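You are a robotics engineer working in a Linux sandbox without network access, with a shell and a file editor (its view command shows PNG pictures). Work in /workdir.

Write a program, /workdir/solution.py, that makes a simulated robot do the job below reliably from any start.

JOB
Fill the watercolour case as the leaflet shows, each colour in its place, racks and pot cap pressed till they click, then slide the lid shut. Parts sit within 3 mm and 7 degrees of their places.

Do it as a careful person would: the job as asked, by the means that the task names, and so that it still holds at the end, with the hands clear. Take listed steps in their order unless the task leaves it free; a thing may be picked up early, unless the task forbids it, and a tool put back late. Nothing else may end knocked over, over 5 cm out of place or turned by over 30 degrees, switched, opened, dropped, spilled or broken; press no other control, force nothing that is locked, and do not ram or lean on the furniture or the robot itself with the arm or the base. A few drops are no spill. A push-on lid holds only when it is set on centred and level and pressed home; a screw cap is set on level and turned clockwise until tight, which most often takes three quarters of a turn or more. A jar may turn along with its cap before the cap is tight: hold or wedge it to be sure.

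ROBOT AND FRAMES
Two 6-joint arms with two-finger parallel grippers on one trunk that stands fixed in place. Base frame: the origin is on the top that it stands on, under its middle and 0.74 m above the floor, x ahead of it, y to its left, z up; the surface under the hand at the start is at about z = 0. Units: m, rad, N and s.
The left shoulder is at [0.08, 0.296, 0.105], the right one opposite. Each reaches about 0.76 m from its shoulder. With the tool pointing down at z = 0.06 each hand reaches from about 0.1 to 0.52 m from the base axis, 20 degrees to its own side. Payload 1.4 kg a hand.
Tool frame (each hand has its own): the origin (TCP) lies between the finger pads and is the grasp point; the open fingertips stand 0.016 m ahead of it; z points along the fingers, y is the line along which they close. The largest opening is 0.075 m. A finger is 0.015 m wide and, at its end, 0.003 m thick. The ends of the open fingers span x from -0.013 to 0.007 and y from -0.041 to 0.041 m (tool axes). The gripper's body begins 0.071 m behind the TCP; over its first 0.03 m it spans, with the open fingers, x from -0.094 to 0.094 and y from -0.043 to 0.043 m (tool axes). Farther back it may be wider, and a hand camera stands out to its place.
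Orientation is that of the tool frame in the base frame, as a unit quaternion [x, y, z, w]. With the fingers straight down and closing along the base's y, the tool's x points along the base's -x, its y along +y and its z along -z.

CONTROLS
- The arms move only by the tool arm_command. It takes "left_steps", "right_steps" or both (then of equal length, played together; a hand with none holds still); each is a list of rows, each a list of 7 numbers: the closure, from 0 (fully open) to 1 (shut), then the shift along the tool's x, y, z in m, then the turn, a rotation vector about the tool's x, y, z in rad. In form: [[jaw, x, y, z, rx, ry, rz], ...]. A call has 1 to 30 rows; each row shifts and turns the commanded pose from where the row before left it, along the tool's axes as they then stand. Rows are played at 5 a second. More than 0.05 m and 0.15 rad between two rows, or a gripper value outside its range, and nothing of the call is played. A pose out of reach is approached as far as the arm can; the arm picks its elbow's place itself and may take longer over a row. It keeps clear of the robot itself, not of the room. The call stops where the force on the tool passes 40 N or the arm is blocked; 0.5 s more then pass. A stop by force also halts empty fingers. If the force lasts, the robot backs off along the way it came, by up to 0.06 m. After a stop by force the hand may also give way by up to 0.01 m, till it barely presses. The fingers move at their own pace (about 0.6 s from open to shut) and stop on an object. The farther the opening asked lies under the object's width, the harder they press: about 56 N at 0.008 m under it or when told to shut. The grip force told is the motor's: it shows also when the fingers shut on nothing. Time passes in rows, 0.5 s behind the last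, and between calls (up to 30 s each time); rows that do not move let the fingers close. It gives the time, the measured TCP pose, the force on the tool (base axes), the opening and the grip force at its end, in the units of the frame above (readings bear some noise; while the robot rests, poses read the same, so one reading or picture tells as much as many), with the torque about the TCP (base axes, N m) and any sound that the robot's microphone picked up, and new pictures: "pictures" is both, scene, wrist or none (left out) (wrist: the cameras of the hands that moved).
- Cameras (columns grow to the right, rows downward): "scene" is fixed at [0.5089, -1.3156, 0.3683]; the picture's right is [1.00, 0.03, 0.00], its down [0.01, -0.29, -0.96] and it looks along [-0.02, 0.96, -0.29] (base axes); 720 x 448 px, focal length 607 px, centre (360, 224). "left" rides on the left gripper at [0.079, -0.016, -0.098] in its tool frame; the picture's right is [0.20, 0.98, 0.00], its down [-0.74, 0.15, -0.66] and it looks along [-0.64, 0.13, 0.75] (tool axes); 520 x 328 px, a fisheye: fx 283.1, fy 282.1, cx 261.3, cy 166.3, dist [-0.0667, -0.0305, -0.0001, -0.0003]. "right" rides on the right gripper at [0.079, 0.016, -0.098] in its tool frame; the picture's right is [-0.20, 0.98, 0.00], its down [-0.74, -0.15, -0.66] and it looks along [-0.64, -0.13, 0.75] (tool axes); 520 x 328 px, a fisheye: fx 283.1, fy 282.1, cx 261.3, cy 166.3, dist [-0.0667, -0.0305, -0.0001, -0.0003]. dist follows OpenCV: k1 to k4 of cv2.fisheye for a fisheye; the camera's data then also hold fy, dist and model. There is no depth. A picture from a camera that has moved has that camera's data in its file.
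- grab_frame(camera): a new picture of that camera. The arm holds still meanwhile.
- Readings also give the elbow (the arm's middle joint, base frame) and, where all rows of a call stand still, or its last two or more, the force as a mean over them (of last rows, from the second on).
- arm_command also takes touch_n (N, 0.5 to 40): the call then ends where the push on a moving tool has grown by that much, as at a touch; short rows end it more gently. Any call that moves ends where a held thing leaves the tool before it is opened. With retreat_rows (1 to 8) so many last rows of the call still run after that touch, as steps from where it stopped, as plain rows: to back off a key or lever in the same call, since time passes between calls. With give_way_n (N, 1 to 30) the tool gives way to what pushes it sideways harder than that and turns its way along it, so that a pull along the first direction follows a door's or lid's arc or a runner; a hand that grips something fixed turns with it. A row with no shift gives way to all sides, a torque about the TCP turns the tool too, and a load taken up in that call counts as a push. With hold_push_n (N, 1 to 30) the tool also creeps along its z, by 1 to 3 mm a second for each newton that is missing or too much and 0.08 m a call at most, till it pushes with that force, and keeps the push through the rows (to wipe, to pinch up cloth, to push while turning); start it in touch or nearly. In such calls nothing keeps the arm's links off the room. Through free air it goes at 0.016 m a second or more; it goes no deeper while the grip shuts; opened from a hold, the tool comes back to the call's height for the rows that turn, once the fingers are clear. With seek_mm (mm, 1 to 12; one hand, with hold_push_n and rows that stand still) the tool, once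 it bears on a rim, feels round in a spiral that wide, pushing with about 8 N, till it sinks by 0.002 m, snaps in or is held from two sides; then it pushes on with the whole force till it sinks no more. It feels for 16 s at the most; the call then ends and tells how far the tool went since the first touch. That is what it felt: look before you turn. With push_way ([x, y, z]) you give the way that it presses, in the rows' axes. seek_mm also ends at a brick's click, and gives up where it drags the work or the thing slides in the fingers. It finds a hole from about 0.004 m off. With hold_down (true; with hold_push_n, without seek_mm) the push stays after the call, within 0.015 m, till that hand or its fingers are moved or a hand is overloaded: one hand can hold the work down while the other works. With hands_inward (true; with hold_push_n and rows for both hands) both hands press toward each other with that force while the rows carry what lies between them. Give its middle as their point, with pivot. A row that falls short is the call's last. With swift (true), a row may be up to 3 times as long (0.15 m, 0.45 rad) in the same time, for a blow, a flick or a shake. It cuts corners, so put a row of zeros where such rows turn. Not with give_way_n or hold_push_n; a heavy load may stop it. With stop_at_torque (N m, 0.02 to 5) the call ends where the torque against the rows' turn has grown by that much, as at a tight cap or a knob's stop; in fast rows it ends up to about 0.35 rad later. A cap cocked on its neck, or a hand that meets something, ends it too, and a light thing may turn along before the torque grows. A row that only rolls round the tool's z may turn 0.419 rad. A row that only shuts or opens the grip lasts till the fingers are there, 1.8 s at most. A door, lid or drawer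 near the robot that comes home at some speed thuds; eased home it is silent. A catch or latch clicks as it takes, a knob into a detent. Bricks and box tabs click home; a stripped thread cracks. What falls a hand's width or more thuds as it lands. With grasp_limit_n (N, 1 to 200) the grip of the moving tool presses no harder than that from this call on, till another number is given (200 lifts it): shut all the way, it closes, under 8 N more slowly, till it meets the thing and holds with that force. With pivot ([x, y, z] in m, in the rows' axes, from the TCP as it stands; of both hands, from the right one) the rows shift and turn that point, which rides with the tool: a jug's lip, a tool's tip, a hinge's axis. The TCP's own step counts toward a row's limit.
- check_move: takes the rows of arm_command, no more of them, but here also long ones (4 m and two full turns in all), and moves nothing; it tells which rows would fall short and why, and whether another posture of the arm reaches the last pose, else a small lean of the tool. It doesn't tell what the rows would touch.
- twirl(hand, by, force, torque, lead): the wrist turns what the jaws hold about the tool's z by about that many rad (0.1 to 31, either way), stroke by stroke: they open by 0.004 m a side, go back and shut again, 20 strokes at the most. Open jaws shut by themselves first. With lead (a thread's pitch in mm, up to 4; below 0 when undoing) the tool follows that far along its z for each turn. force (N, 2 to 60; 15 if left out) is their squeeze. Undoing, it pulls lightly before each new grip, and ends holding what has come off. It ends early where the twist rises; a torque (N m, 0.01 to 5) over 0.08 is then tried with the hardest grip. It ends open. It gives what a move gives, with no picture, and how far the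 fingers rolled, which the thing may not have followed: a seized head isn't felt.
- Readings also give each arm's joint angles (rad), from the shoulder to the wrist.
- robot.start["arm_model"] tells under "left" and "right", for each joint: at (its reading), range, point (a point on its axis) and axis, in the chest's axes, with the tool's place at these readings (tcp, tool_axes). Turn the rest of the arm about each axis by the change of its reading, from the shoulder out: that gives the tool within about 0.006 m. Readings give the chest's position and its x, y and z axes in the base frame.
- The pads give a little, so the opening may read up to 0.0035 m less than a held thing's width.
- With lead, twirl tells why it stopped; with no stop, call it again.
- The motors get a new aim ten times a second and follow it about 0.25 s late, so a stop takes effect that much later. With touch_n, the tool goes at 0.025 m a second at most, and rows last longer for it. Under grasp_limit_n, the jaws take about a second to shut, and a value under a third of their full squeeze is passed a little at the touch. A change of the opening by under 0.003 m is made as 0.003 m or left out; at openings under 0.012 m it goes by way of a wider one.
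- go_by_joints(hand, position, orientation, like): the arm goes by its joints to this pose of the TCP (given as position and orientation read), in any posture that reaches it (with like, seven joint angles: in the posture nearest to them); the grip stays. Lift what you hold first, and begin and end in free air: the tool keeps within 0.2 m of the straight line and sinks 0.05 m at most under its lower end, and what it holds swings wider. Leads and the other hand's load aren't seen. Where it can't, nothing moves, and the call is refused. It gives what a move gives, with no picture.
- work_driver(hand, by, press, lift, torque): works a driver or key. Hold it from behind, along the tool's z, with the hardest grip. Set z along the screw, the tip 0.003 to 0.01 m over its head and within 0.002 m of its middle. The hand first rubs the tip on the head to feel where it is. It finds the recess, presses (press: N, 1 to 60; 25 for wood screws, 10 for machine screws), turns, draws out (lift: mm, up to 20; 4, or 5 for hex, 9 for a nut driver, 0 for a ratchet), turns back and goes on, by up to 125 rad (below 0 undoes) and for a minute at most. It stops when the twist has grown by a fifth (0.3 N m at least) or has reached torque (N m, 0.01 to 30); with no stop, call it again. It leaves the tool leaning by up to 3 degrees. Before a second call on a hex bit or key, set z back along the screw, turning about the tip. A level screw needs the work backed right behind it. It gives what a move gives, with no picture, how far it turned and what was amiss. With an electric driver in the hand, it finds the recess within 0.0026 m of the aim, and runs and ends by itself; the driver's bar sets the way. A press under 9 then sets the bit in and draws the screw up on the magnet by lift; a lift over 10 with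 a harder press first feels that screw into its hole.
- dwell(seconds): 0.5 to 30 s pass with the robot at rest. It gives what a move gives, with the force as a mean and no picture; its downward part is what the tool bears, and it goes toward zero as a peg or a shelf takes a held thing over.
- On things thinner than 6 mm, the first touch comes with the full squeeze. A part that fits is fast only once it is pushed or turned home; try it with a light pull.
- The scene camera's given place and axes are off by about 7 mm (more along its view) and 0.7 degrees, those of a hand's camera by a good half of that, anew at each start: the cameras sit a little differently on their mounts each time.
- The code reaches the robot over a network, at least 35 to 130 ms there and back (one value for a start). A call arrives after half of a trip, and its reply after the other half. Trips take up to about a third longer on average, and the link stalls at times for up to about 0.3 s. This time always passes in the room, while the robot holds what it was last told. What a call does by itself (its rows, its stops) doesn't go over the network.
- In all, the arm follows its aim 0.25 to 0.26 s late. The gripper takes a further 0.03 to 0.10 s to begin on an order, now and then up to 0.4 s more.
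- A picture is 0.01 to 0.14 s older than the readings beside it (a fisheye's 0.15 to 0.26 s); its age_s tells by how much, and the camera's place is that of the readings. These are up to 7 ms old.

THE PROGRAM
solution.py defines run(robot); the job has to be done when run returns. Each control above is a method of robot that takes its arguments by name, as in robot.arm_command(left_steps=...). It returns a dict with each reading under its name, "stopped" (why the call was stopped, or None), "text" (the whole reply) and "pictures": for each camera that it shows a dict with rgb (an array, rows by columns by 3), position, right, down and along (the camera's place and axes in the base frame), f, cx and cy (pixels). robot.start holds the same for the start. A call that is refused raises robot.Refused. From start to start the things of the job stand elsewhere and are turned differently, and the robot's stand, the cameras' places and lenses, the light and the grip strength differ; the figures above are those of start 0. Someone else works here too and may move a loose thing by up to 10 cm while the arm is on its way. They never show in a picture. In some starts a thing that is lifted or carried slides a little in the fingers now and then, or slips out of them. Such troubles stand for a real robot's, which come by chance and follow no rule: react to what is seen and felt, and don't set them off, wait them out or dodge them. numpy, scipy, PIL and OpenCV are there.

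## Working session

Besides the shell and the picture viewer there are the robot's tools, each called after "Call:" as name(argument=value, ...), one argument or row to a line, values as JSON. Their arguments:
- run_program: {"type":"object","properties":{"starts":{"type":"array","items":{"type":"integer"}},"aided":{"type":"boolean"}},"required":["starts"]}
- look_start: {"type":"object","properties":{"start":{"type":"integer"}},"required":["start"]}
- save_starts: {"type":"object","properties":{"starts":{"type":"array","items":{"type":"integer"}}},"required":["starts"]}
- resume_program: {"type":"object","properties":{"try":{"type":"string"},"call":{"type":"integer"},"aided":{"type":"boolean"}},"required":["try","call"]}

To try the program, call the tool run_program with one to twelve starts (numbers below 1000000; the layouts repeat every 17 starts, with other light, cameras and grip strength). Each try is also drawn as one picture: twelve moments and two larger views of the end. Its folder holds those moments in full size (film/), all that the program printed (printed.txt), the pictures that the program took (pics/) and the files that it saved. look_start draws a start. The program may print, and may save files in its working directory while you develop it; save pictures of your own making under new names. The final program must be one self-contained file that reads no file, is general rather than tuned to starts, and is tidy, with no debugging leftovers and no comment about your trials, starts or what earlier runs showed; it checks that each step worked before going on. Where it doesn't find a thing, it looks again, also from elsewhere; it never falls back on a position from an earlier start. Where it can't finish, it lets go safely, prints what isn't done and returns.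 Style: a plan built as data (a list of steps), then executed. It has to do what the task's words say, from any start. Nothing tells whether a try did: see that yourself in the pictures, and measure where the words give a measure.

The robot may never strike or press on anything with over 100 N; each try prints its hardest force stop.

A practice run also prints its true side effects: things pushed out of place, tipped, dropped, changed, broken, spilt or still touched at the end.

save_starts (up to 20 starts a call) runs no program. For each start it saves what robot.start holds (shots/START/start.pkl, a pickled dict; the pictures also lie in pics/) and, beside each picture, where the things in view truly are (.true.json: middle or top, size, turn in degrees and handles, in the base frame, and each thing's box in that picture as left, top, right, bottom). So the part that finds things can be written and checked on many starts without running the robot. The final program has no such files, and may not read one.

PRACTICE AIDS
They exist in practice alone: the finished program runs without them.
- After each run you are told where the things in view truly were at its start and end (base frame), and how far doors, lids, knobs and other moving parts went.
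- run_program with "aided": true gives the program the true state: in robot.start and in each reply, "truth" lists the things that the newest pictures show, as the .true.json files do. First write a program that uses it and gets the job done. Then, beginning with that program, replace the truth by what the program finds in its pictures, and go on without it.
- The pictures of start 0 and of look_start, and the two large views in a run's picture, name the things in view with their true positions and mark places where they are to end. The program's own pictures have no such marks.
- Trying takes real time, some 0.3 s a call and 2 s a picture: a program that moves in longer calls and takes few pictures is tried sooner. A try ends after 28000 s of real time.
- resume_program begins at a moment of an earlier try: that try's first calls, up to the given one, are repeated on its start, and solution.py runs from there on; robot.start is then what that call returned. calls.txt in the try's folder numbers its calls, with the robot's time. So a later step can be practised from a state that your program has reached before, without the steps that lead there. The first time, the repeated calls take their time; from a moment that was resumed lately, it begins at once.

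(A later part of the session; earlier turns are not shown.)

```bash
cd /workdir && cat t66.py | head -40; ls runs/071_start215/pics | head -8; ls runs/071_start215/pics | wc -l; cat runs/071_start215/pics/$(ls runs/071_start215/pics | grep json | sed -n 5p); cat t80.py | head -20
```

```text
from t64 import *
import rp
lib.note=lambda *a:None
def one(room,views,tag):
    b=room.bench
    for arm in room.arms:
        own=[v for v in views if v.arm is arm]
        if own: arm.gain=grey_gain(np.vstack([v.rgb for v in own]),np.vstack([~v.blocked for v in own]))
    for v in views: v.arm.locate(v);v.arm.mask(v)
    calibrate(room,views);C=keep[-1]
    m=lambda f:np.mean([min(x,40) for (v,l),x in C.misfits.items() if f(l)])
    f3=lambda T:'None' if T is None else '(%.0f %.0f %.1f)'%(T[0,3]/MM,T[1,3]/MM,yaw_of(T)/DEG)
    print(tag,'misfit %.1f(%d) %.1f'%(m(lambda l:l in room.boards),sum(l in room.boards for v,l in C.misfits),m(lambda l:l is room.case)),'rel',f3(inv(room.boards[1].T)@room.boards[0].T),flush=True)
for s in sys.argv[1:]:
    if s.isdigit():
        D,room,views,truth=load(int(s));room.bench=bench_of(D)
    else:
        w,views,truth=rp.survey_of(s);room=w.room
        v=View(rp.picture(s,sorted(f[:-5] for f in os.listdir('runs/%s/pics'%s) if f.endswith('scene.json'))[0]));v.balance(grey_gain(v.rgb,~v.blocked));room.bench=find_bench(v)
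    one(room,views,s)
000_left.json
000_left.png
000_right.json
000_right.png
000_scene.json
000_scene.png
001_scene.json
001_scene.png
1976
{"position": [0.2463, 0.5432, 0.2474], "right": [-0.9267, 0.376, 0.0009], "down": [0.2216, 0.5441, 0.8092], "along": [0.3037, 0.7501, -0.5876], "f": 283.1, "cx": 261.3, "cy": 166.3, "fy": 282.1, "dist": [-0.0667, -0.0305, -0.0001, -0.0003], "model": "fisheye", "age_s": 0.216}from t15 import *
import lib
out=[]
for s in map(int,sys.argv[1:]):
    room,views,truth,C=get(s);t=time.time()
    find_parts(room,views,bench_points(room));txt=''
    for p in room.parts:
        near=min(truth,key=lambda t:norm(t[1]-p.middle)+.03*(t[0]!=p.kind.name));d=norm(near[1]-p.middle)
        if d>.015 and p.kind.name not in('rack','cap','lid') or d<.012 and abs(near[2]-tilt_of(p.T)/DEG)>6 and p.kind is not BRUSH_KIND or merit(p)<.58: txt+=' [%s %s m%.2f d%d t%d/%d]'%(p.kind.name,p.colour,merit(p),d*1000,tilt_of(p.T)/DEG,near[2])
    print(s,len(room.parts),'%.0fs'%(time.time()-t),txt,flush=True)
```

```bash
cd /workdir && cat rp.py; cat t64.py; ls -d runs/069* runs/071* | tr '\n' ' '
```

```text
# rebuild a run's views offline
from dl import *
import json
def picture(run,name):
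    f='runs/%s/pics/%s'%(run,name);d=json.load(open(f+'.json'));d['rgb']=cv2.imread(f+'.png')[:,:,::-1].copy();return d
def survey_of(run):
    w=loadck(run,'s1');L=pickle.load(open('runs/%s/log.pkl'%run,'rb'))['log'];room=w.room;views=[];truth={}
    last=int([l for l in open('runs/%s/notes.txt'%run) if 'STEP warm rack' in l][0].split()[0])
    names=sorted(f[:-5] for f in os.listdir('runs/%s/pics'%run) if f.endswith('.json') and '.true' not in f and not f.startswith('000'))
    room.case=None;room.parts=[];room.boards=[];k=0
    for a in room.arms: a.errors=a.errors*0;a.gain=np.ones(3)
    for c,n,kw,r in L[:last]:
        for t in r.get('truth') or []: truth.setdefault((t['name'],round(t['centre'][0],2),round(t['centre'][1],2)),t)
        if n=='grab_frame':
            name=names[k];k+=1
            if kw['camera']!='scene':
                a=[a for a in room.arms if a.name==kw['camera']][0];pic=picture(run,name)
                a.robot=types.SimpleNamespace(grab_frame=lambda camera:{'pictures':{camera:pic}});views.append(room.look(a));views[-1].call=c
        else:
            for a in room.arms: a.read(r)
    return w,views,list(truth.values())
import os
from dbg2 import *
import lib
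lib.note=lambda *a:None
keep=[];init=Calibration.__init__
def spy(s,a): init(s,a);keep.append(s)
Calibration.__init__=spy
def bench_of(D):
    v=View(D['start']['pictures']['scene']);v.balance(grey_gain(v.rgb,~v.blocked));v.blocked|=v.cover_balls(np.vstack([Arm(Stub(D['start']),n).balls() for n in('left','right')]+[MAST_BALLS]))
    return find_bench(v)
if __name__=='__main__':
  for s in map(int,sys.argv[1:]):
    b=None
    for size in((156.4,132),(155,130),(153,129)):
        D,room,views,truth=load(s);b=room.bench=bench_of(D) if b is None else b
        lib.BOARD_SIZE=size;calibrate(room,views);C=keep[-1]
        m=lambda f:np.mean([min(x,40) for (v,l),x in C.misfits.items() if f(l)])
        a=views[0].arm;P=apply(room.boards[0].T,(-.05,0,.03));q=inverse(a.root,pose(P)@rot_z(heading(P-a.root))@DOWN)
        dz=(forward(a.root,q+a.bend(q))-forward(a.root,q))[2,3]/MM
        print(s,size,'board %.1f case %.1f fing %.1f'%(m(lambda l:l in room.boards),m(lambda l:l is room.case),m(lambda l:l is None)),len(C.misfits),'rel',fmt(inv(room.boards[1].T)@room.boards[0].T),'dz %.1f'%dz,flush=True)
runs/069_start200 runs/069_start201 runs/069_start202 runs/069_start203 runs/069_start204 runs/069_start205 runs/069_start206 runs/069_start207 runs/069_start208 runs/069_start209 runs/069_start210 runs/069_start211 runs/071_start212 runs/071_start213 runs/071_start214 runs/071_start215 runs/071_start216 runs/071_start217 runs/071_start218 runs/071_start219 runs/071_start220 runs/071_start221 runs/071_start222 runs/071_start223 
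```

```bash
cd /workdir && cat > t145.py <<'E'
# t145.py runs...: replay the calibration; V=1 draws the left/main views
import rp
from dl import *
import lib
lib.note=lambda *a:None
keep=[];init=Calibration.__init__
def spy(s,a): init(s,a);keep.append(s)
Calibration.__init__=spy
def prep(s):
    w,views,truth=rp.survey_of(s);room=w.room
    v=View(rp.picture(s,sorted(f[:-5] for f in os.listdir('runs/%s/pics'%s) if f.endswith('scene.json'))[1]));v.balance(grey_gain(v.rgb,~v.blocked));room.bench=find_bench(v)
    return w,room,views
f3=lambda T:'None' if T is None else '(%.0f %.0f %.1f)'%(T[0,3]/MM,T[1,3]/MM,yaw_of(T)/DEG)
def report(s,room,views):
    C=keep[-1];print(s,'bench',f3(room.bench),'boards',f3(room.boards[0].T),f3(room.boards[1].T),'case',f3(room.case.T))
    for a in room.arms:
        if any(v.arm is a for v in views):
            print('  ',a.name,np.round(a.errors[:6]/DEG,1),np.round(a.errors[6:9],3),mm(a.errors[9:]),*['%s:%s'%(n,[int(min(x,99)) for (v,k),x in C.misfits.items() if k is l and v.arm is a]) for n,l in (('b0',room.boards[0]),('b1',room.boards[1]),('c',room.case),('f',None))])
if __name__=='__main__':
  for s in sys.argv[1:]:
    s=rundir(s).split('/')[-1];w,room,views=prep(s);print('bench0',f3(room.bench));calibrate(room,views);report(s,room,views)
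    if os.environ.get('V'):
        ims=[]
        for v in [v for v in views if v.arm.name==os.environ['V']][:12]:
            im=canvas(v,.9,.8)
            for b in room.boards: overlay(im,v,board_wire,b.T,.9)
            overlay(im,v,case_wire,room.case.T,.9,(0,255,255));cv2.putText(im,str(v.call),(4,16),0,.55,(0,255,255),2);ims.append(im)
        sheet(ims,4)
E
./build.sh; V=left python3 t145.py 071_start213 071_start215
```

```text
Traceback (most recent call last):
  File "/workdir/t145.py", line 21, in <module>
    s=rundir(s).split('/')[-1];w,room,views=prep(s);print('bench0',f3(room.bench));calibrate(room,views);report(s,room,views)
                                            ~~~~^^^
  File "/workdir/t145.py", line 11, in prep
    v=View(rp.picture(s,sorted(f[:-5] for f in os.listdir('runs/%s/pics'%s) if f.endswith('scene.json'))[1]));v.balance(grey_gain(v.rgb,~v.blocked));room.bench=find_bench(v)
                                               ^^
NameError: name 'os' is not defined. Did you mean: 's'? Or did you forget to import 'os'?
```

View /workdir/pics/a.png

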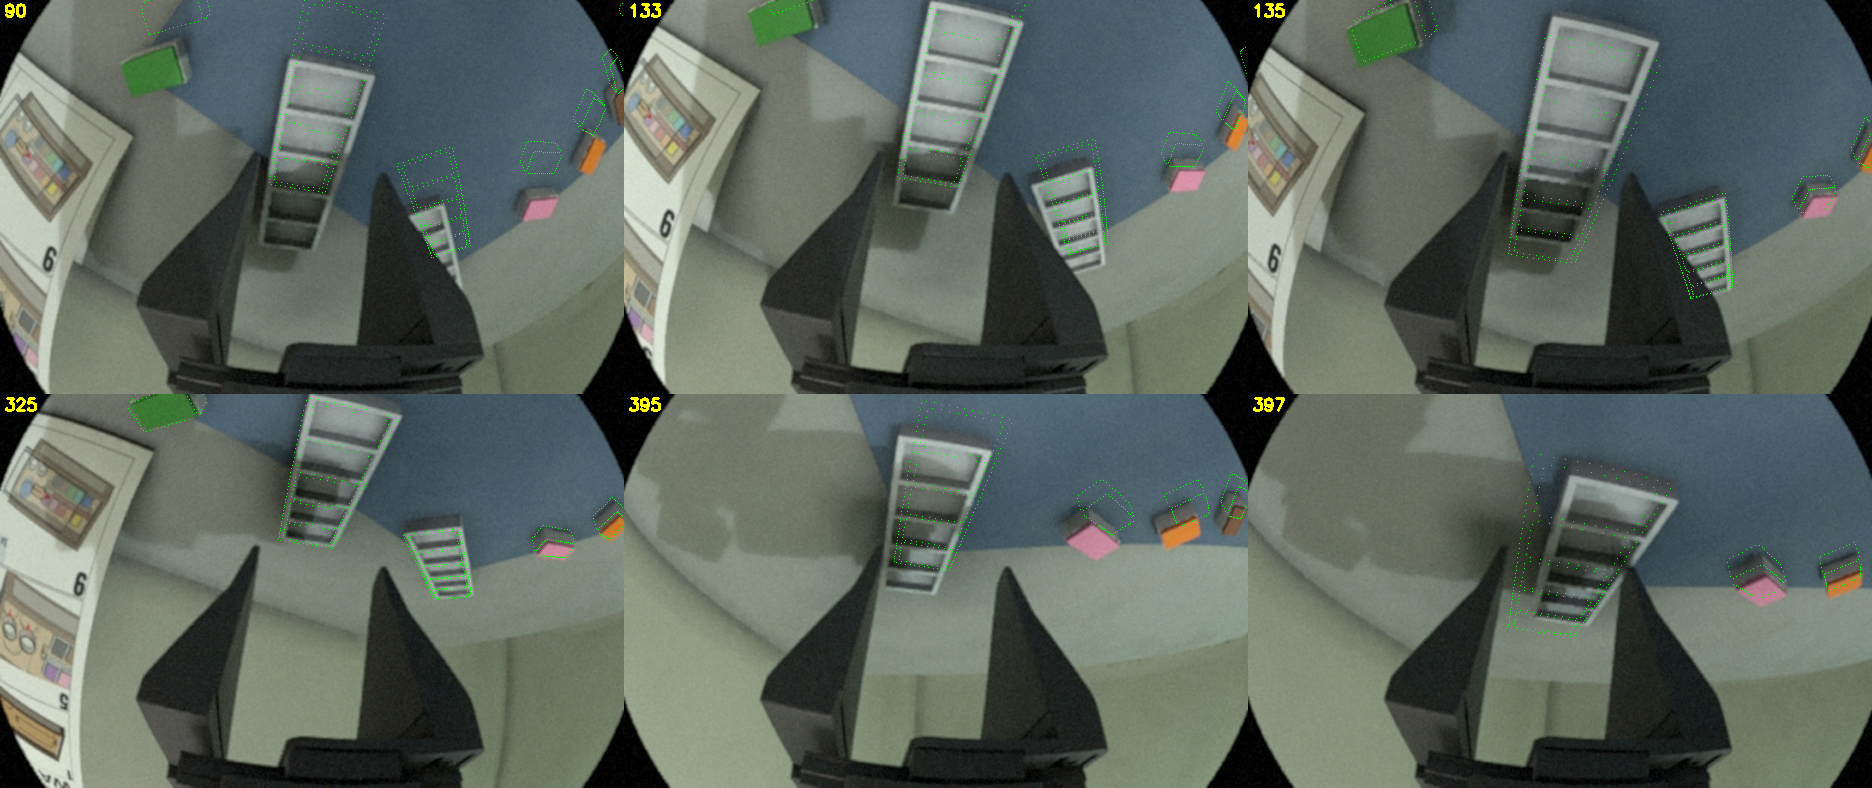

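```bash
cd /workdir && sed -i 's/^import rp$/import rp,os/' t145.py; V=left python3 t145.py 071_start213 071_start215 && echo ok
```

```text
bench0 (520 245 -2.0)
071_start213 bench (528 245 2.5) boards (325 544 2.3) (353 -57 2.8) case (337 260 33.7)
   left [ 2.5 -0.2  0.3  4.1  1.2  2.9] [0.019 0.011 0.002] [0.7 -0.8 1.4 | -0.0 -0.3 0.4] b0:[2, 4, 5, 13, 11, 10, 0, 0, 6, 0, 4, 5] b1:[1, 5, 1, 4, 1, 11, 6, 4, 0, 1, 20] c:[4, 3, 2, 4, 11, 1, 2, 11, 23] f:[0, 3, 1, 0, 3, 2]
   right [ 3.9  0.2 -1.2 -1.5 -3.  -1.4] [ 0.009 -0.002 -0.002] [2.0 1.5 1.0 | 0.1 -0.4 -0.3] b0:[1, 0] b1:[2, 5, 2, 5] c:[2, 2, 1, 3] f:[0, 1, 1, 0, 0]
bench0 (525 245 -2.0)
071_start215 bench (517 245 0.5) boards (320 552 0.0) (333 -67 0.8) case (271 241 -158.4)
   left [ 1.3 -0.2  0.8  5.8 -0.3  2.1] [0.013 0.001 0.038] [4.9 -3.4 0.3 | -0.2 -0.1 0.4] b0:[6, 7, 6, 5, 11, 16, 6, 1, 1, 2, 0] b1:[2, 3, 8, 1, 4, 0, 4, 1, 2, 5] c:[5, 4, 0, 3, 7, 11, 2, 5, 0, 6] f:[0, 3, 0, 0, 2, 0]
   right [0.6 1.1 0.3 4.5 0.9 0.4] [-0.018  0.003 -0.   ] [-2.2 -0.6 8.4 | -0.2 0.0 0.1] b0:[0, 0, 4] b1:[3, 1, 3, 1, 2] c:[1, 2, 1, 8] f:[1, 1, 0, 0, 0]
ok
```

```bash
cd /workdir && cat > t146.py <<'E'
from dl import *
T={'071_start215':[(238,600),(341,647),(286,443),(401,656),(208,653),(411,429),(186,430),(492,426),(291,630),(347,438),(60,-94),(249,-214),(306,-185),(417,-79)],
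'071_start213':[(197,564),(349,553),(203,408),(376,617),(272,468),(508,417),(204,655),(453,657),(132,432),(407,492),(254,-13),(117,-51),(131,-177),(433,-31)]}
for r,ts in T.items():
    w=loadck(r,'s1');print(r,[a.root for a in w.arms])
    for t in ts:
        p=min(w.room.parts,key=lambda p:norm(p.middle[:2]/MM-t));print(t,np.round(p.middle[:2]/MM-t),end='; ')
    print()
E
python3 t146.py; python3 - <<'E'
import pickle
for r in ('071_start215','071_start212'):
    L=pickle.load(open('/workdir/runs/%s/log.pkl'%r,'rb'))['log']
    print({k:v for k,v in L[3][3].items() if k not in('text',)})
E
```

```text
071_start215 [array([0.06  , 0.3   , 0.1049]), array([ 0.06  , -0.3   ,  0.1049])]
(238, 600) [-30.   7.]; (341, 647) [-30.   9.]; (286, 443) [-28.   6.]; (401, 656) [-29.  10.]; (208, 653) [-31.   9.]; (411, 429) [-28.   5.]; (186, 430) [-29.   4.]; (492, 426) [-27.   7.]; (291, 630) [-29.   9.]; (347, 438) [-27.   5.]; (60, -94) [-22.  -1.]; (249, -214) [-21.  -1.]; (306, -185) [-21.   2.]; (417, -79) [-22.   4.]; 
071_start213 [array([0.06  , 0.3   , 0.1049]), array([ 0.06  , -0.3   ,  0.1049])]
(197, 564) [-33.   9.]; (349, 553) [-30.  16.]; (203, 408) [-25.   8.]; (376, 617) [-33.  18.]; (272, 468) [-26.  11.]; (508, 417) [-25.  22.]; (204, 655) [-36.  12.]; (453, 657) [-34.  20.]; (132, 432) [-28.   5.]; (407, 492) [-27.  18.]; (254, -13) [-4.  9.]; (117, -51) [-3.  1.]; (131, -177) [5. 3.]; (433, -31) [-1. 18.]; 
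{'stopped': None, 'clock': 2.9, 'left_position': [0.1854, 0.6246, 0.0855], 'left_orientation': [-0.008, 1.0, -0.006, -0.008], 'left_contact_force': [0.5, -0.2, 0.2], 'left_moment': [0.0, -0.01, 0.01], 'left_finger_gap': 0.0749, 'left_grip_force': 0.1, 'left_joint angles': [-1.087, 0.389, 0.0, 1.518, 1.253, 1.578, -1.072], 'left_elbow': [0.116, 0.406, 0.349], 'right_position': [0.3977, -0.2936, 0.1226], 'right_orientation': [0.004, 1.0, 0.006, -0.009], 'right_contact_force': [-0.1, 0.4, 0.4], 'right_moment': [-0.02, -0.01, -0.02], 'right_finger_gap': 0.0749, 'right_grip_force': 0.1, 'right_joint angles': [0.01, 0.449, 0.0, 1.285, 1.424, 1.559, 0.019], 'right_elbow': [0.1951, -0.299, 0.343], 'chest position': [-0.0, -0.0, 0.1049], 'chest axes': [[1.0, 0.0, 0.0], [0.0, 1.0, 0.0], [0.0, 0.0, 1.0]]}
{'stopped': None, 'clock': 3.0, 'left_position': [0.1879, 0.6306, 0.1059], 'left_orientation': [-0.01, 1.0, 0.003, -0.003], 'left_contact_force': [0.2, 0.3, 0.3], 'left_moment': [0.0, 0.01, -0.02], 'left_finger_gap': 0.0749, 'left_grip_force': 0.1, 'left_joint angles': [-1.089, 0.389, 0.0, 1.433, 1.314, 1.58, -1.07], 'left_elbow': [0.1162, 0.4068, 0.3491], 'right_position': [0.3992, -0.2945, 0.1215], 'right_orientation': [0.005, 1.0, 0.005, -0.01], 'right_contact_force': [0.0, 0.4, 0.0], 'right_moment': [0.02, -0.05, -0.01], 'right_finger_gap': 0.0749, 'right_grip_force': 0.1, 'right_joint angles': [0.009, 0.456, 0.0, 1.283, 1.424, 1.56, 0.019], 'right_elbow': [0.1959, -0.299, 0.3419], 'chest position': [-0.0, -0.0, 0.105], 'chest axes': [[1.0, 0.0, 0.0], [0.0, 1.0, 0.0], [0.0, 0.0, 1.0]]}
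```

```bash
cd /workdir && cat > t147.py <<'E'
from t145 import *
for s in sys.argv[1:]:
    s=rundir(s).split('/')[-1];w,room,views=prep(s);b0=f3(room.bench);calibrate(room,views);report(s,room,views);print('   bench0',b0)
    print('   views',*['%s(%.0f %.0f %.0f)'%(v.arm.name[0],v.motor[0]/DEG,norm(v.tool[:2,3]-v.arm.root[:2])/MM,v.motor[5]/DEG) for v in views])
E
python3 t147.py 071_start215 071_start212 071_start217 2>&1 | cut -c1-420
```

```text
071_start215 bench (517 245 0.5) boards (320 552 0.0) (333 -67 0.8) case (271 241 -158.4)
   left [ 1.3 -0.2  0.8  5.8 -0.3  2.1] [0.013 0.001 0.038] [4.9 -3.4 0.3 | -0.2 -0.1 0.4] b0:[6, 7, 6, 5, 11, 16, 6, 1, 1, 2, 0] b1:[2, 3, 8, 1, 4, 0, 4, 1, 2, 5] c:[5, 4, 0, 3, 7, 11, 2, 5, 0, 6] f:[0, 3, 0, 0, 2, 0]
   right [0.6 1.1 0.3 4.5 0.9 0.4] [-0.018  0.003 -0.   ] [-2.2 -0.6 8.4 | -0.2 0.0 0.1] b0:[0, 0, 4] b1:[3, 1, 3, 1, 2] c:[1, 2, 1, 8] f:[1, 1, 0, 0, 0]
   bench0 (525 245 -2.0)
   views l(55 376 1) l(41 456 6) l(54 249 3) l(33 255 -8) l(53 298 77) l(40 420 81) l(35 295 77) l(-15 181 83) l(-36 299 81) l(-36 415 76) l(-52 558 79) l(-65 250 8) l(-59 375 -5) l(-70 413 -76) l(-57 406 -76) l(-80 292 -83) l(-92 296 -85) l(-30 251 5) l(93 296 78) r(17 188 -87) r(29 384 -6) r(38 263 3) r(44 299 74) r(86 295 73) r(47 303 -82)
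071_start212 bench (509 148 -14.5) boards (356 495 0.4) (345 -77 -1.3) case (339 197 163.9)
   left [-1.7 -0.2 -1.   0.5  1.  -0.5] [0.03  0.017 0.002] [-1.1 1.6 3.9 | 0.2 -0.3 -0.0] b0:[5, 1, 3, 8, 15, 12, 0, 0, 0, 3, 3, 0, 1, 1] b1:[1, 2, 2, 1, 6, 5, 8, 2, 0, 1] c:[0, 2, 7, 6, 8, 8, 3, 3, 2, 7, 14] f:[0, 4, 2, 0, 2, 1]
   right [-0.4  0.6 -0.5  3.4 -0.8  3.8] [ 0.008 -0.002 -0.001] [-0.1 3.7 5.4 | 0.1 -0.1 0.2] b0:[0, 1] b1:[0, 2, 8, 2, 1] c:[0, 1, 1, 2] f:[0, 0, 1, 0, 1]
   bench0 (452 163 -9.0)
   views l(66 280 4) l(89 278 2) l(74 317 74) l(52 317 78) l(35 322 77) l(38 586 88) l(8 282 -4) l(-19 399 2) l(-36 438 75) l(-51 430 73) l(-59 433 77) l(-74 509 74) l(-51 580 78) l(-14 206 83) l(10 318 -79) l(89 206 -80) l(-73 515 -82) l(-79 320 -84) l(-93 325 -85) r(19 199 83) r(19 315 83) r(44 309 74) r(63 303 72) r(72 270 -8) r(20 387 0)
071_start217 bench (541 125 0.5) boards (359 426 -0.7) (355 -174 -0.3) case (208 97 -155.7)
   left [-0.5  0.6 -0.8 -0.6  0.3  3.1] [-0.007  0.014  0.018] [-0.4 1.0 0.3 | -0.1 -0.7 0.6] b0:[7, 3, 4, 6, 1, 0, 1, 3, 1, 2, 1, 6] b1:[2, 1, 1, 3, 0, 5, 4, 5, 13, 4, 2, 2] c:[0, 2, 1, 1, 1, 3, 0, 6, 5] f:[0, 4, 3, 0, 3, 3]
   right [ 1.  -0.7  0.1 -0.6 -2.9  2.4] [ 0.01   0.    -0.001] [-1.1 -0.4 0.3 | 0.3 -0.3 0.3] b0:[1, 0] b1:[5, 0, 0, 3, 0, 0] c:[0, 0, 4] f:[0, 0, 1, 0, 0, 0]
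   bench0 (515 125 -1.0)
   views l(49 166 3) l(67 285 4) l(35 330 78) l(20 166 2) l(-3 285 -4) l(-18 408 2) l(-36 440 75) l(-52 440 74) l(-59 442 77) l(-71 445 78) l(-56 580 74) l(-51 587 79) l(-66 407 5) l(-72 516 -82) l(-93 325 -85) l(-100 203 73) l(25 405 -7) l(127 212 82) r(-11 318 -78) r(17 311 -72) r(31 206 -87) r(41 323 -84) r(33 401 -8) r(37 284 8) r(81 319 78)
```

View /workdir/pics/a.png

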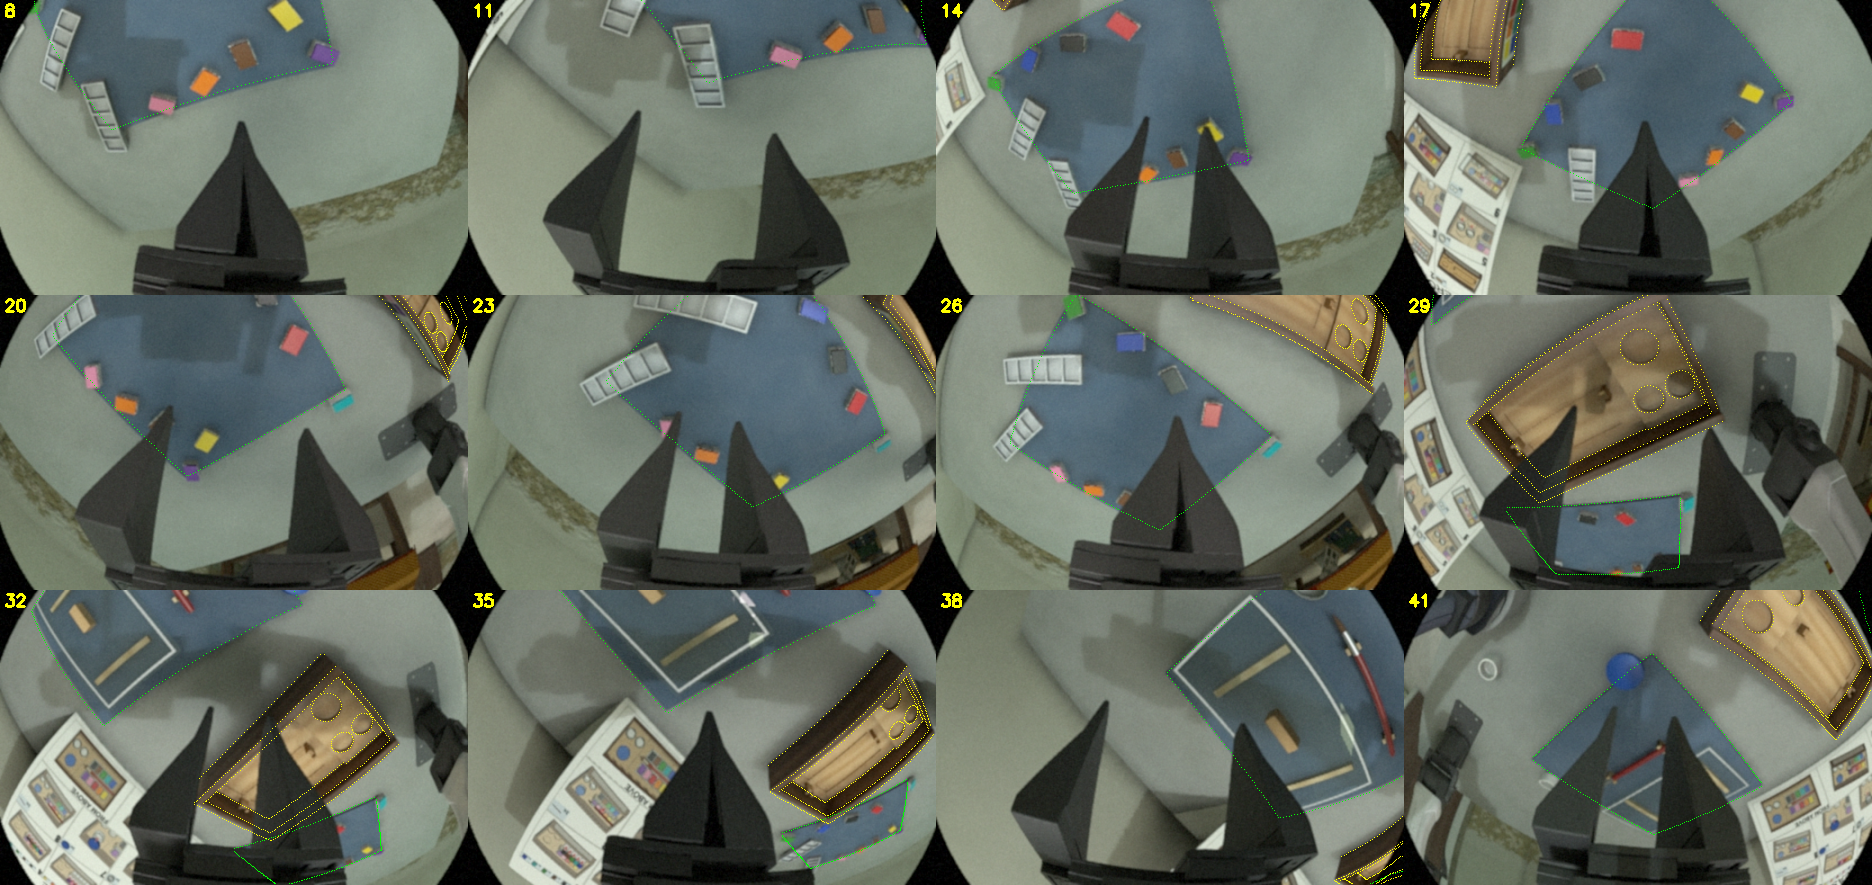

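```bash
cd /workdir && cat > t148.py <<'E'
from t145 import *
s=rundir('071_start215').split('/')[-1];w,room,views=prep(s);calibrate(room,views);C=keep[-1]
def cost(): return sum(min(x,60) for x in C.misfits.values())
print('free',cost());report(s,room,views)
W=pose((.06+.0235,-.002,0))@rot_z(-.55*DEG)@pose((-.06,0,0))
print([np.round(apply(W,np.array([x,y,0])*MM)[:2]/MM) for x,y in [(208,607),(465,433),(38,-95),(395,-75)]])
V0={v:W@v.T for v in views}
for i,l in enumerate(C.landmarks): l.T=C.guesses[i]=W@l.T
C.doubt[30:]=np.tile((.002,.002,.005),3);C.covariance=np.diag(C.doubt**2);C.solve(12)
print('fixed',cost());report(s,room,views)
for v in views:
    a=v.arm;q=inverse(a.root,V0[v]@inv(a.nominal_mount));print(a.name[0],np.round(v.motor/DEG),np.round((q-v.motor)/DEG,1),np.round(((V0[v]@inv(a.nominal_mount))-forward(a.root,v.motor))[:3,3]/MM))
E
python3 t148.py | cut -c1-250
```

```text
free 193.46165333114192
071_start215 bench (517 245 0.5) boards (320 552 0.0) (333 -67 0.8) case (271 241 -158.4)
   left [ 1.3 -0.2  0.8  5.8 -0.3  2.1] [0.013 0.001 0.038] [4.9 -3.4 0.3 | -0.2 -0.1 0.4] b0:[6, 7, 6, 5, 11, 16, 6, 1, 1, 2, 0] b1:[2, 3, 8, 1, 4, 0, 4, 1, 2, 5] c:[5, 4, 0, 3, 7, 11, 2, 5, 0, 6] f:[0, 3, 0, 0, 2, 0]
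   right [0.6 1.1 0.3 4.5 0.9 0.4] [-0.018  0.003 -0.   ] [-2.2 -0.6 8.4 | -0.2 0.0 0.1] b0:[0, 0, 4] b1:[3, 1, 3, 1, 2] c:[1, 2, 1, 8] f:[1, 1, 0, 0, 0]
[array([237., 604.]), array([493., 427.]), array([ 61., -97.]), array([418., -80.])]
fixed 255.45646997081204
071_start215 bench (517 245 0.5) boards (325 551 -0.4) (334 -70 0.5) case (274 240 -158.8)
   left [ 1.   0.9  0.3  5.7 -0.2  2.1] [-0.013 -0.003  0.04 ] [5.1 -3.3 -0.2 | -0.1 0.0 0.5] b0:[14, 10, 11, 7, 11, 11, 4, 2, 1, 4, 0] b1:[2, 3, 7, 3, 4, 1, 3, 0, 3, 8] c:[17, 19, 7, 4, 8, 12, 3, 5, 2, 6] f:[0, 2, 0, 0, 2, 0]
   right [0.2 1.  0.3 4.5 0.9 0.5] [-0.017  0.004  0.   ] [-2.2 -0.6 8.5 | -0.2 0.0 0.1] b0:[0, 0, 3] b1:[2, 1, 4, 1, 4] c:[1, 2, 0, 9] f:[1, 1, 0, 0, 0]
l [55. 31. 54. 83.  3.  1.] [-2.9  3.1 -3.7  7.4  0.1  5.5] [  9. -28.  -4.]
l [41. 36. 48. 69. -1.  6.] [-2.1  5.9 -8.6  9.7  1.1  4.5] [  2. -21. -12.]
l [54.  4. 89. 80. -3.  3.] [-4.7  2.3 -1.7  5.6  0.2  7.1] [ 11. -29.  -1.]
l [33.  5. 89. 78.  5. -8.] [-2.9  3.6 -3.1  6.5 -0.2  5.6] [ -1. -22.  -2.]
l [53.  6. 87. 79. -3. 77.] [-4.6  4.2 -4.   6.2  0.1  6.8] [ 16. -21.  -4.]
l [40. 30. 54. 82. -1. 81.] [ -2.4   8.5 -13.1  11.3  -0.    4.9] [ 11. -15.  -7.]
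l [35.  4. 89. 78. -7. 77.] [-3.2  5.5 -5.5  6.5  0.1  6. ] [ 10. -15.  -4.]
l [-15. -19. 112.  83.  -6.  83.] [ 0.7  6.5 -3.9  4.  -0.4  1.9] [ 6. -1. -3.]
l [-36.   4.  89.  78.  -7.  81.] [ 2.3  6.1 -6.3  7.3 -0.1  0.4] [ 8. 10. -5.]
l [-36.  30.  55.  81.  -1.  76.] [  1.9   9.6 -14.9  12.1  -0.5   0.8] [ 9. 10. -7.]
l [-52.  40.  49.  52.   2.  79.] [  2.5  10.3 -17.6  14.6  -1.2   0.3] [ 16.  14. -18.]
l [-65.   4.  89.  79.  -2.   8.] [ 4.3  2.3 -1.7  6.  -0.  -1.5] [11. 24. -1.]
l [-59.  30.  55.  82.  -2.  -5.] [ 2.9  3.5 -4.5  7.6 -0.2 -0.5] [ 8. 24. -4.]
l [-70.  31.  52.  83.  -4. -76.] [ 4.7  2.2 -2.3  6.8 -0.6 -1.9] [24. 32. -9.]
l [-57.  30.  55.  83.   1. -76.] [ 3.9  3.7 -4.7  7.7 -0.8 -1.5] [12. 29. -9.]
l [-80.   4.  88.  78.  -3. -83.] [ 6.7  0.9  0.   6.1 -0.3 -3.9] [28. 33. -7.]
l [-92.   6.  89.  79.   6. -85.] [ 6.9 -0.7  1.5  4.9 -0.6 -4.2] [35. 31. -5.]
l [-30.   3.  89.  78.  -5.   5.] [ 1.7  4.5 -4.1  6.5  0.   0.5] [-3. 11. -1.]
l [93.  6. 87. 79.  5. 78.] [-5.6  0.5  0.4  6.3 -0.4  7.8] [ 32. -24.  -5.]
r [ 17. -19. 112.  83.   1. -87.] [-3.   4.6 -0.3  1.2  0.7  3.2] [  3.  -8. -12.]
r [29. 30. 54. 83.  2. -6.] [-1.9  6.7 -7.5  6.2  1.1  1.9] [  7.  -9. -13.]
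r [38.  5. 88. 79. -2.  3.] [-3.   4.6 -2.   3.2  1.4  3. ] [  6. -11. -12.]
r [44.  5. 88. 79. -6. 74.] [-2.8  4.  -1.4  2.8  1.2  2.9] [  6. -11. -16.]
r [86.  5. 89. 78. -2. 73.] [-3.8  1.   1.9  2.9  0.8  4.1] [ 17. -20. -14.]
r [ 47.   3.  88.  79.   5. -82.] [-3.1  3.4 -0.5  2.7  1.   3.8] [  7. -14. -15.]
```

```bash
cd /workdir && cat > t149.py <<'E'
# t149.py RUN from to: camera pose error in later views, by boards and case
from dl import *
lib.note=lambda *a:None
r=sys.argv[1];w=loadck(r,'s1');room=w.room;V,L=views_of(r);R={c:rep for c,n,k,rep in L if 'left_position' in rep}
for c,v in V.items():
    if not int(sys.argv[2])<=c<=int(sys.argv[3]): continue
    a=[a for a in room.arms if a.name==v.e['arm']][0];rep=R[max(k for k in R if k<=c)];a.read(rep)
    def wire(eye,up):
        out=[]
        for T,f in [(b.T,board_wire) for b in room.boards]+[(room.case.T,case_wire)]+[(p.T,p.kind.wire) for p in room.parts if p.kind in (PAN_KIND,RACK_KIND) and c<330]:
            x=f(apply(inv(T),eye),UP);out.append(np.c_[apply(T,x[:,:3]),x[:,3:6]@T[:3,:3].T,x[:,6]])
        return np.vstack(out)
    J=jacobian(a.root,a.q,np.zeros(3));S=J@np.diag(np.square([.02,.04,.04,.08,.03,.03]))@J.T
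    f=fit(v,wire,np.eye(4),S,(60,40,24,14,8,5,3,2));tool=inv(f.T)@v.tool
    q=inverse(a.root,tool);q0=inverse(a.root,v.tool)
    print(c,a.name[0],'%.2f'%f.score,f.count,np.round(a.motor/DEG),'dq',np.round((q-q0)/DEG,1),'d',mm(between(v.tool,tool)),'tilt %.0f'%(tilt_of(v.tool@DOWN)/DEG))
E
python3 t149.py 071_start215 86 200 | cut -c1-170
```

```text
90 l 0.30 654 [28. 51. 39. 75.  2.  1.] dq [ 0.4 -2.9  7.1 -0.8 -0.8 -0.4] d [-17.9 -8.5 -6.7 | -2.3 2.6 -0.1] tilt 8
94 l 0.28 298 [36. 34. 48. 62.  4.  3.] dq [ -2.8  -5.6 -18.3  21.9  -0.5   2.3] d [-42.3 -60.6 104.3 | -0.0 -2.6 -1.0] tilt 29
97 l 0.61 975 [36. 35. 47. 64.  1. 71.] dq [ 0.2 -2.2  4.2 -2.5 -0.3 -0.6] d [-4.1 -1.4 -2.1 | 0.3 -0.3 -0.4] tilt 27
100 l 0.60 870 [28. 35. 48. 63.  3. 85.] dq [-0.1 -2.   4.  -2.4  0.  -0.1] d [-2.6 -2.7 -2.7 | 0.2 -0.3 -0.2] tilt 27
103 l 0.55 1159 [15. 31. 54. 77.  4. 81.] dq [-0.1 -1.9  3.1 -1.7 -0.1 -0.1] d [-3.5 -2.2 -0.5 | 0.1 -0.5 -0.2] tilt 12
106 l 0.74 437 [ 21.  35.  49.  62.   6. -81.] dq [ 0.3 -0.1  0.4  0.2 -0.6  0.3] d [-2.4 0.3 -2.4 | -0.8 0.2 0.3] tilt 29
109 l 0.46 1122 [ 35.  31.  53.  78.   7. -88.] dq [  1.9   7.4 -10.8   6.2  -3.4  -2.8] d [6.5 11.5 -10.3 | -4.1 0.6 -1.5] tilt 13
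112 l 0.54 1209 [ 50.  31.  54.  77.  -2. -91.] dq [ 1.1  1.8 -2.6  1.5 -0.8 -0.9] d [-2.7 6.6 -1.9 | -0.9 -0.1 0.1] tilt 12
115 l 0.50 1077 [  4.  15. 101.  66.  19. -67.] dq [ 0.5  1.4 -3.8  4.  -1.1 -1.7] d [2.3 0.6 8.3 | -1.5 2.0 -0.9] tilt 20
118 l 0.47 987 [  21.   21.   86.   81.   -2. -106.] dq [ 3.7  1.5 -2.7  2.1 -4.2 -5.3] d [1.0 8.1 0.1 | -5.2 -1.7 -0.3] tilt 15
121 l 0.58 844 [  1.  22.  90.  68.  19. -91.] dq [ 0.8 -0.5 -0.2 -0.3 -1.4 -0.6] d [1.5 0.9 1.1 | -1.5 -0.9 0.3] tilt 19
124 l 0.62 660 [ -7.  -3. 130.  30.  32. -83.] dq [-0.4  0.3 -0.4  0.5  0.3  0.5] d [-0.0 -1.5 0.0 | 0.1 0.2 0.1] tilt 35
127 l 0.39 670 [ 31.  33.  76.  56.  23. -94.] dq [ 2.4  1.3 -3.8  3.4 -5.1 -3. ] d [-1.9 6.2 -1.2 | -4.9 -0.9 -1.1] tilt 25
130 l 0.51 654 [ 41.  12. 106.  25.   4. -86.] dq [ 1.   0.1 -0.1  0.3 -1.6 -1.1] d [-2.2 2.2 -1.6 | -0.9 -0.3 -0.7] tilt 30
133 l 0.63 671 [28. 54. 35. 74.  1.  1.] dq [ 0.1 -2.7  7.9 -3.2 -0.2 -0.3] d [-10.3 -5.6 -12.4 | -1.1 1.7 -0.3] tilt 10
135 l 0.60 608 [28. 53. 44. 68.  2.  1.] dq [ 0.1 -1.4  3.1 -1.5 -0.3 -0.1] d [-3.5 -1.7 -1.9 | -0.3 -0.1 0.0] tilt 7
148 l 0.58 503 [50. 41. 48. 46. -3. 70.] dq [-0.4 -1.6  3.7 -2.4  0.9 -0.4] d [-0.9 -2.5 -4.6 | 0.9 0.6 -0.1] tilt 38
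151 l 0.59 401 [56. 35. 48. 63.  5. 74.] dq [ 0.4  2.4 -3.1  1.6 -0.5 -0.3] d [0.6 4.6 -5.1 | -1.0 0.2 -0.1] tilt 27
154 l 0.57 509 [52. 34. 49. 62.  3. 81.] dq [ 0.2  2.4 -2.4  1.1 -0.1 -0.4] d [1.6 4.3 -8.3 | -0.9 0.7 -0.2] tilt 27
157 l 0.57 493 [58. 31. 53. 77.  5. 82.] dq [ 0.4  0.1  0.1 -0.3 -0.6 -0.4] d [-0.5 1.3 -0.6 | -0.2 -0.5 -0.1] tilt 13
160 l 0.53 1003 [48. 30. 52. 78. -6. 76.] dq [ 0.5 -0.4  1.2 -0.7 -0.6 -0.6] d [-2.1 1.1 -1.7 | -0.2 -0.3 -0.2] tilt 15
163 l 0.61 973 [38. 35. 48. 62.  1. 76.] dq [ 0.2 -1.8  3.5 -1.9 -0.3 -0.3] d [-3.4 -1.9 -2.3 | 0.0 -0.2 -0.2] tilt 28
166 l 0.48 800 [40. 41. 48. 47. -0. 82.] dq [-1.4  2.4 -4.3  3.3  2.6 -0.9] d [5.0 -4.6 -5.3 | 1.0 2.8 -0.6] tilt 37
169 l 0.57 1423 [23.  5. 87. 74. -3. 87.] dq [ 0.3 -0.9  0.8 -0.4 -0.4 -0.3] d [-2.4 -0.6 1.1 | -0.2 -0.5 -0.0] tilt 8
172 l 0.54 1156 [19. 31. 53. 78.  6. 78.] dq [ 0.  -1.8  2.8 -1.6 -0.1 -0. ] d [-3.0 -1.4 0.5 | 0.1 -0.6 -0.0] tilt 13
175 l 0.52 785 [-20. -19. 111.  76.  -2.  81.] dq [-1.9 -3.1  1.4 -0.8  1.2  1.8] d [-5.5 -1.4 2.5 | 0.1 -2.6 0.0] tilt 6
178 l 0.71 790 [-34.   5.  88.  72.  -5.  81.] dq [-0.1 -0.5  0.2 -0.2  0.1  0.1] d [-0.8 0.0 1.5 | -0.2 -0.4 0.0] tilt 10
181 l 0.27 1097 [-28.  35.  49.  62.   3.  80.] dq [-2.6 12.8 -6.2  5.3 17.2  1.9] d [19.0 20.7 -85.9 | 18.9 2.6 5.4] tilt 27
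184 l 0.55 490 [-40.   5.  87.  74.   7. -10.] dq [-0.2  0.7 -2.2  1.8  0.5  0.1] d [0.8 0.0 6.3 | 0.6 -0.0 0.0] tilt 10
187 l 0.76 187 [-61.   5.  88.  72.  -4. -75.] dq [-0.4 -0.2  0.1 -0.2  0.2  0.3] d [-1.3 -0.7 0.4 | -0.1 -0.2 -0.1] tilt 9
190 l 0.82 187 [-42.  31.  53.  77.  -5. -78.] dq [-0.4 -1.6  2.3 -1.2  0.4  0.5] d [-4.0 0.8 1.2 | -0.1 -0.5 0.2] tilt 13
193 l 0.51 146 [-38.  41.  48.  46.   4. -89.] dq [ 10.2   6.5 -13.3  11.9 -14.    0.2] d [27.5 56.8 -11.4 | -7.1 10.4 2.2] tilt 38
196 l 0.73 691 [-70. -19. 111.  76.   7.   2.] dq [-0.8 -0.4  0.2  0.1  0.4  0.6] d [-1.8 0.9 0.3 | 0.0 -0.4 -0.2] tilt 9
199 l 0.68 665 [-73. -19. 111.  76.  -4.  80.] dq [-0.5  0.1 -0.4  0.5 -0.1  0.3] d [-2.2 0.3 1.4 | 0.2 0.2 -0.1] tilt 7
```

```bash
cd /workdir && grep -n "\.root" src/*.py | cut -d: -f1 | uniq -c; grep -n "^def forward" -B12 -A48 src/a_geometry.py | cut -d- -f2- | cut -c1-170; grep -n "^def arm_balls" -A12 src/a_geometry.py | cut -c1-170; grep -n "FOOT\b\|^MAST_BALLS" src/a_geometry.py | head -4
```

```text
     17 src/d_arm.py
      1 src/e_calibration.py
      5 src/g_room.py
      2 src/h_survey.py
      4 src/j_grasps.py
      4 src/j_slides.py
      7 src/k_handler.py
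      6 src/l_worker.py
def links(root, q):
    """The frames that the six joints turn, and the tool's."""
    q = np.moveaxis(q, -1, 0)
    base = pose(root) @ rot_z(q[0])
    shoulder = base @ shift(SHOULDER) @ rot_y(q[1])
    elbow = shoulder @ shift(z=UPPER_ARM) @ rot_y(q[2] - np.pi / 2)
    pitch = elbow @ shift(FOREARM[0], 0, FOREARM[1]) @ rot_y(q[3] - np.pi / 2)
    centre = pitch @ shift(z=-WRIST) @ rot_x(q[4])
    roll = centre @ rot_z(q[5])
    return base, shoulder, elbow, pitch, centre, roll, roll @ DOWN @ pose(TOOL)


194:def forward(root, q):
    return links(root, q)[-1]


def inverse(root, T):
    """Joint angles for a tool pose; not a number where it is too far away."""
    centre = apply(T, -TOOL) - root
    yaw = heading(centre)
    M = rot_z(-yaw) @ T @ DOWN
    pitch = np.arctan2(M[..., 0, 2], M[..., 2, 2])
    r = norm(centre[..., :2]) - SHOULDER + WRIST * np.sin(pitch)
    z = centre[..., 2] + WRIST * np.cos(pitch)
    fore = np.hypot(*FOREARM)
    cosine = (r * r + z * z - UPPER_ARM ** 2 - fore ** 2) / (2 * UPPER_ARM * fore)
    bend = np.where(np.abs(cosine) <= 1, np.arccos(np.clip(cosine, -1, 1)), np.nan)
    shoulder = np.arctan2(r, z) - np.arctan2(fore * np.sin(bend), UPPER_ARM + fore * cosine)
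    elbow = bend + np.arctan2(FOREARM[1], FOREARM[0])
    return np.stack([yaw, shoulder, elbow, pitch - shoulder - elbow + np.pi,
                     -np.arcsin(np.clip(M[..., 1, 2], -1, 1)), np.arctan2(M[..., 1, 0], M[..., 1, 1])], -1)


def twists(frames, axes, point):
    """As columns, the nudges of a point that turns about an axis of each frame give."""
    return np.array([[*np.cross(F[:3, axis], point - F[:3, 3]), *F[:3, axis]] for F, axis in zip(frames, axes)]).T


def jacobian(root, q, point):
    return twists(links(root, q), JOINT_AXES, point)


# The robot as balls (x, y, z, radius). The hand's are in the tool frame, a finger's y from its pad.
FINGER_BALLS = MM * np.array([[x, y, z, radius] for xs, y, z, radius in (
    ((4.5, -5), 1.3, 14, 2), ((4.5, -3.5, -11.5), 2, 6, 2.5), ((4, -7, -18), 2.5, -2, 3), ((3, -11, -24.6), 3.5, -11, 4),
    ((2, -14, -30.7), 5.5, -21, 6), ((0, -19, -37.8), 8, -32, 8), ((-3, -24, -45.3), 11, -45, 11), ((-3, -65), 12, -60, 12),
    ((-83,), 12, -66, 11)) for x in xs])
BODY_BALLS = MM * np.array(
    [[x, y, -80, 12] for x in (0, -28, -56, -83) for y in (-33, 0, 33)]
    + [[-44, 0, z, 36] for z in (-112, -140, -170)] + [[x, 0, -108, 10] for x in (5, 30, 55)])
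CAMERA_BALL = MM * np.array([87, 0, -107, 25])
HAND_OUTLINE = MM * np.array([[0, 0, -20, 55], [-45, 0, -80, 65], [-44, 0, -150, 42], [20, 0, -95, 50], [85, 0, -107, 40]])
UPPER_BALLS = np.array([[0, 0, z, 0.04 if z else 0.048] for z in np.linspace(0, UPPER_ARM, 7)]
                       + [[0, y, UPPER_ARM, 0.04] for y in (-0.03, 0.03)])
FORE_BALLS = np.array([[x, 0, FOREARM[1], 0.038] for x in np.linspace(0.03, FOREARM[0], 6)]
                      + [[FOREARM[0], y, FOREARM[1], 0.038] for y in (-0.03, 0.03)])
MOTOR_BALLS = np.array([[0.035, 0, -WRIST, 0.038], [0.072, 0, -WRIST, 0.04]])
PILLAR_BALLS = np.array([[0, 0, -0.09, 0.038], [0, 0, -0.06, 0.038]])
MAST_BALLS = np.array([[0, 0, 0.01, 0.056], [0, 0, 0.04, 0.057], [0, 0, 0.08, 0.041]]
                      + [[0.004 - 0.31 * s, 0, 0.07 + 0.95 * s, 0.027] for s in np.arange(0.03, 0.75, 0.035)])
FOOT = MM * np.array([39, 103, 59])     # the box round an arm's foot that the controller keeps the hand out of
251:def arm_balls(root, q):
252-    """Balls round the pillar and upper arm, balls round the forearm and wrist, and the tool pose."""
253-    base, shoulder, elbow, pitch, _, _, tool = links(root, q)
254-    upper = np.concatenate([placed(base, PILLAR_BALLS), placed(shoulder, UPPER_BALLS)], -2)
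255-    return upper, np.concatenate([placed(elbow, FORE_BALLS), placed(pitch, MOTOR_BALLS)], -2), tool
256-
240:MAST_BALLS = np.array([[0, 0, 0.01, 0.056], [0, 0, 0.04, 0.057], [0, 0, 0.08, 0.041]]
242:FOOT = MM * np.array([39, 103, 59])     # the box round an arm's foot that the controller keeps the hand out of
```

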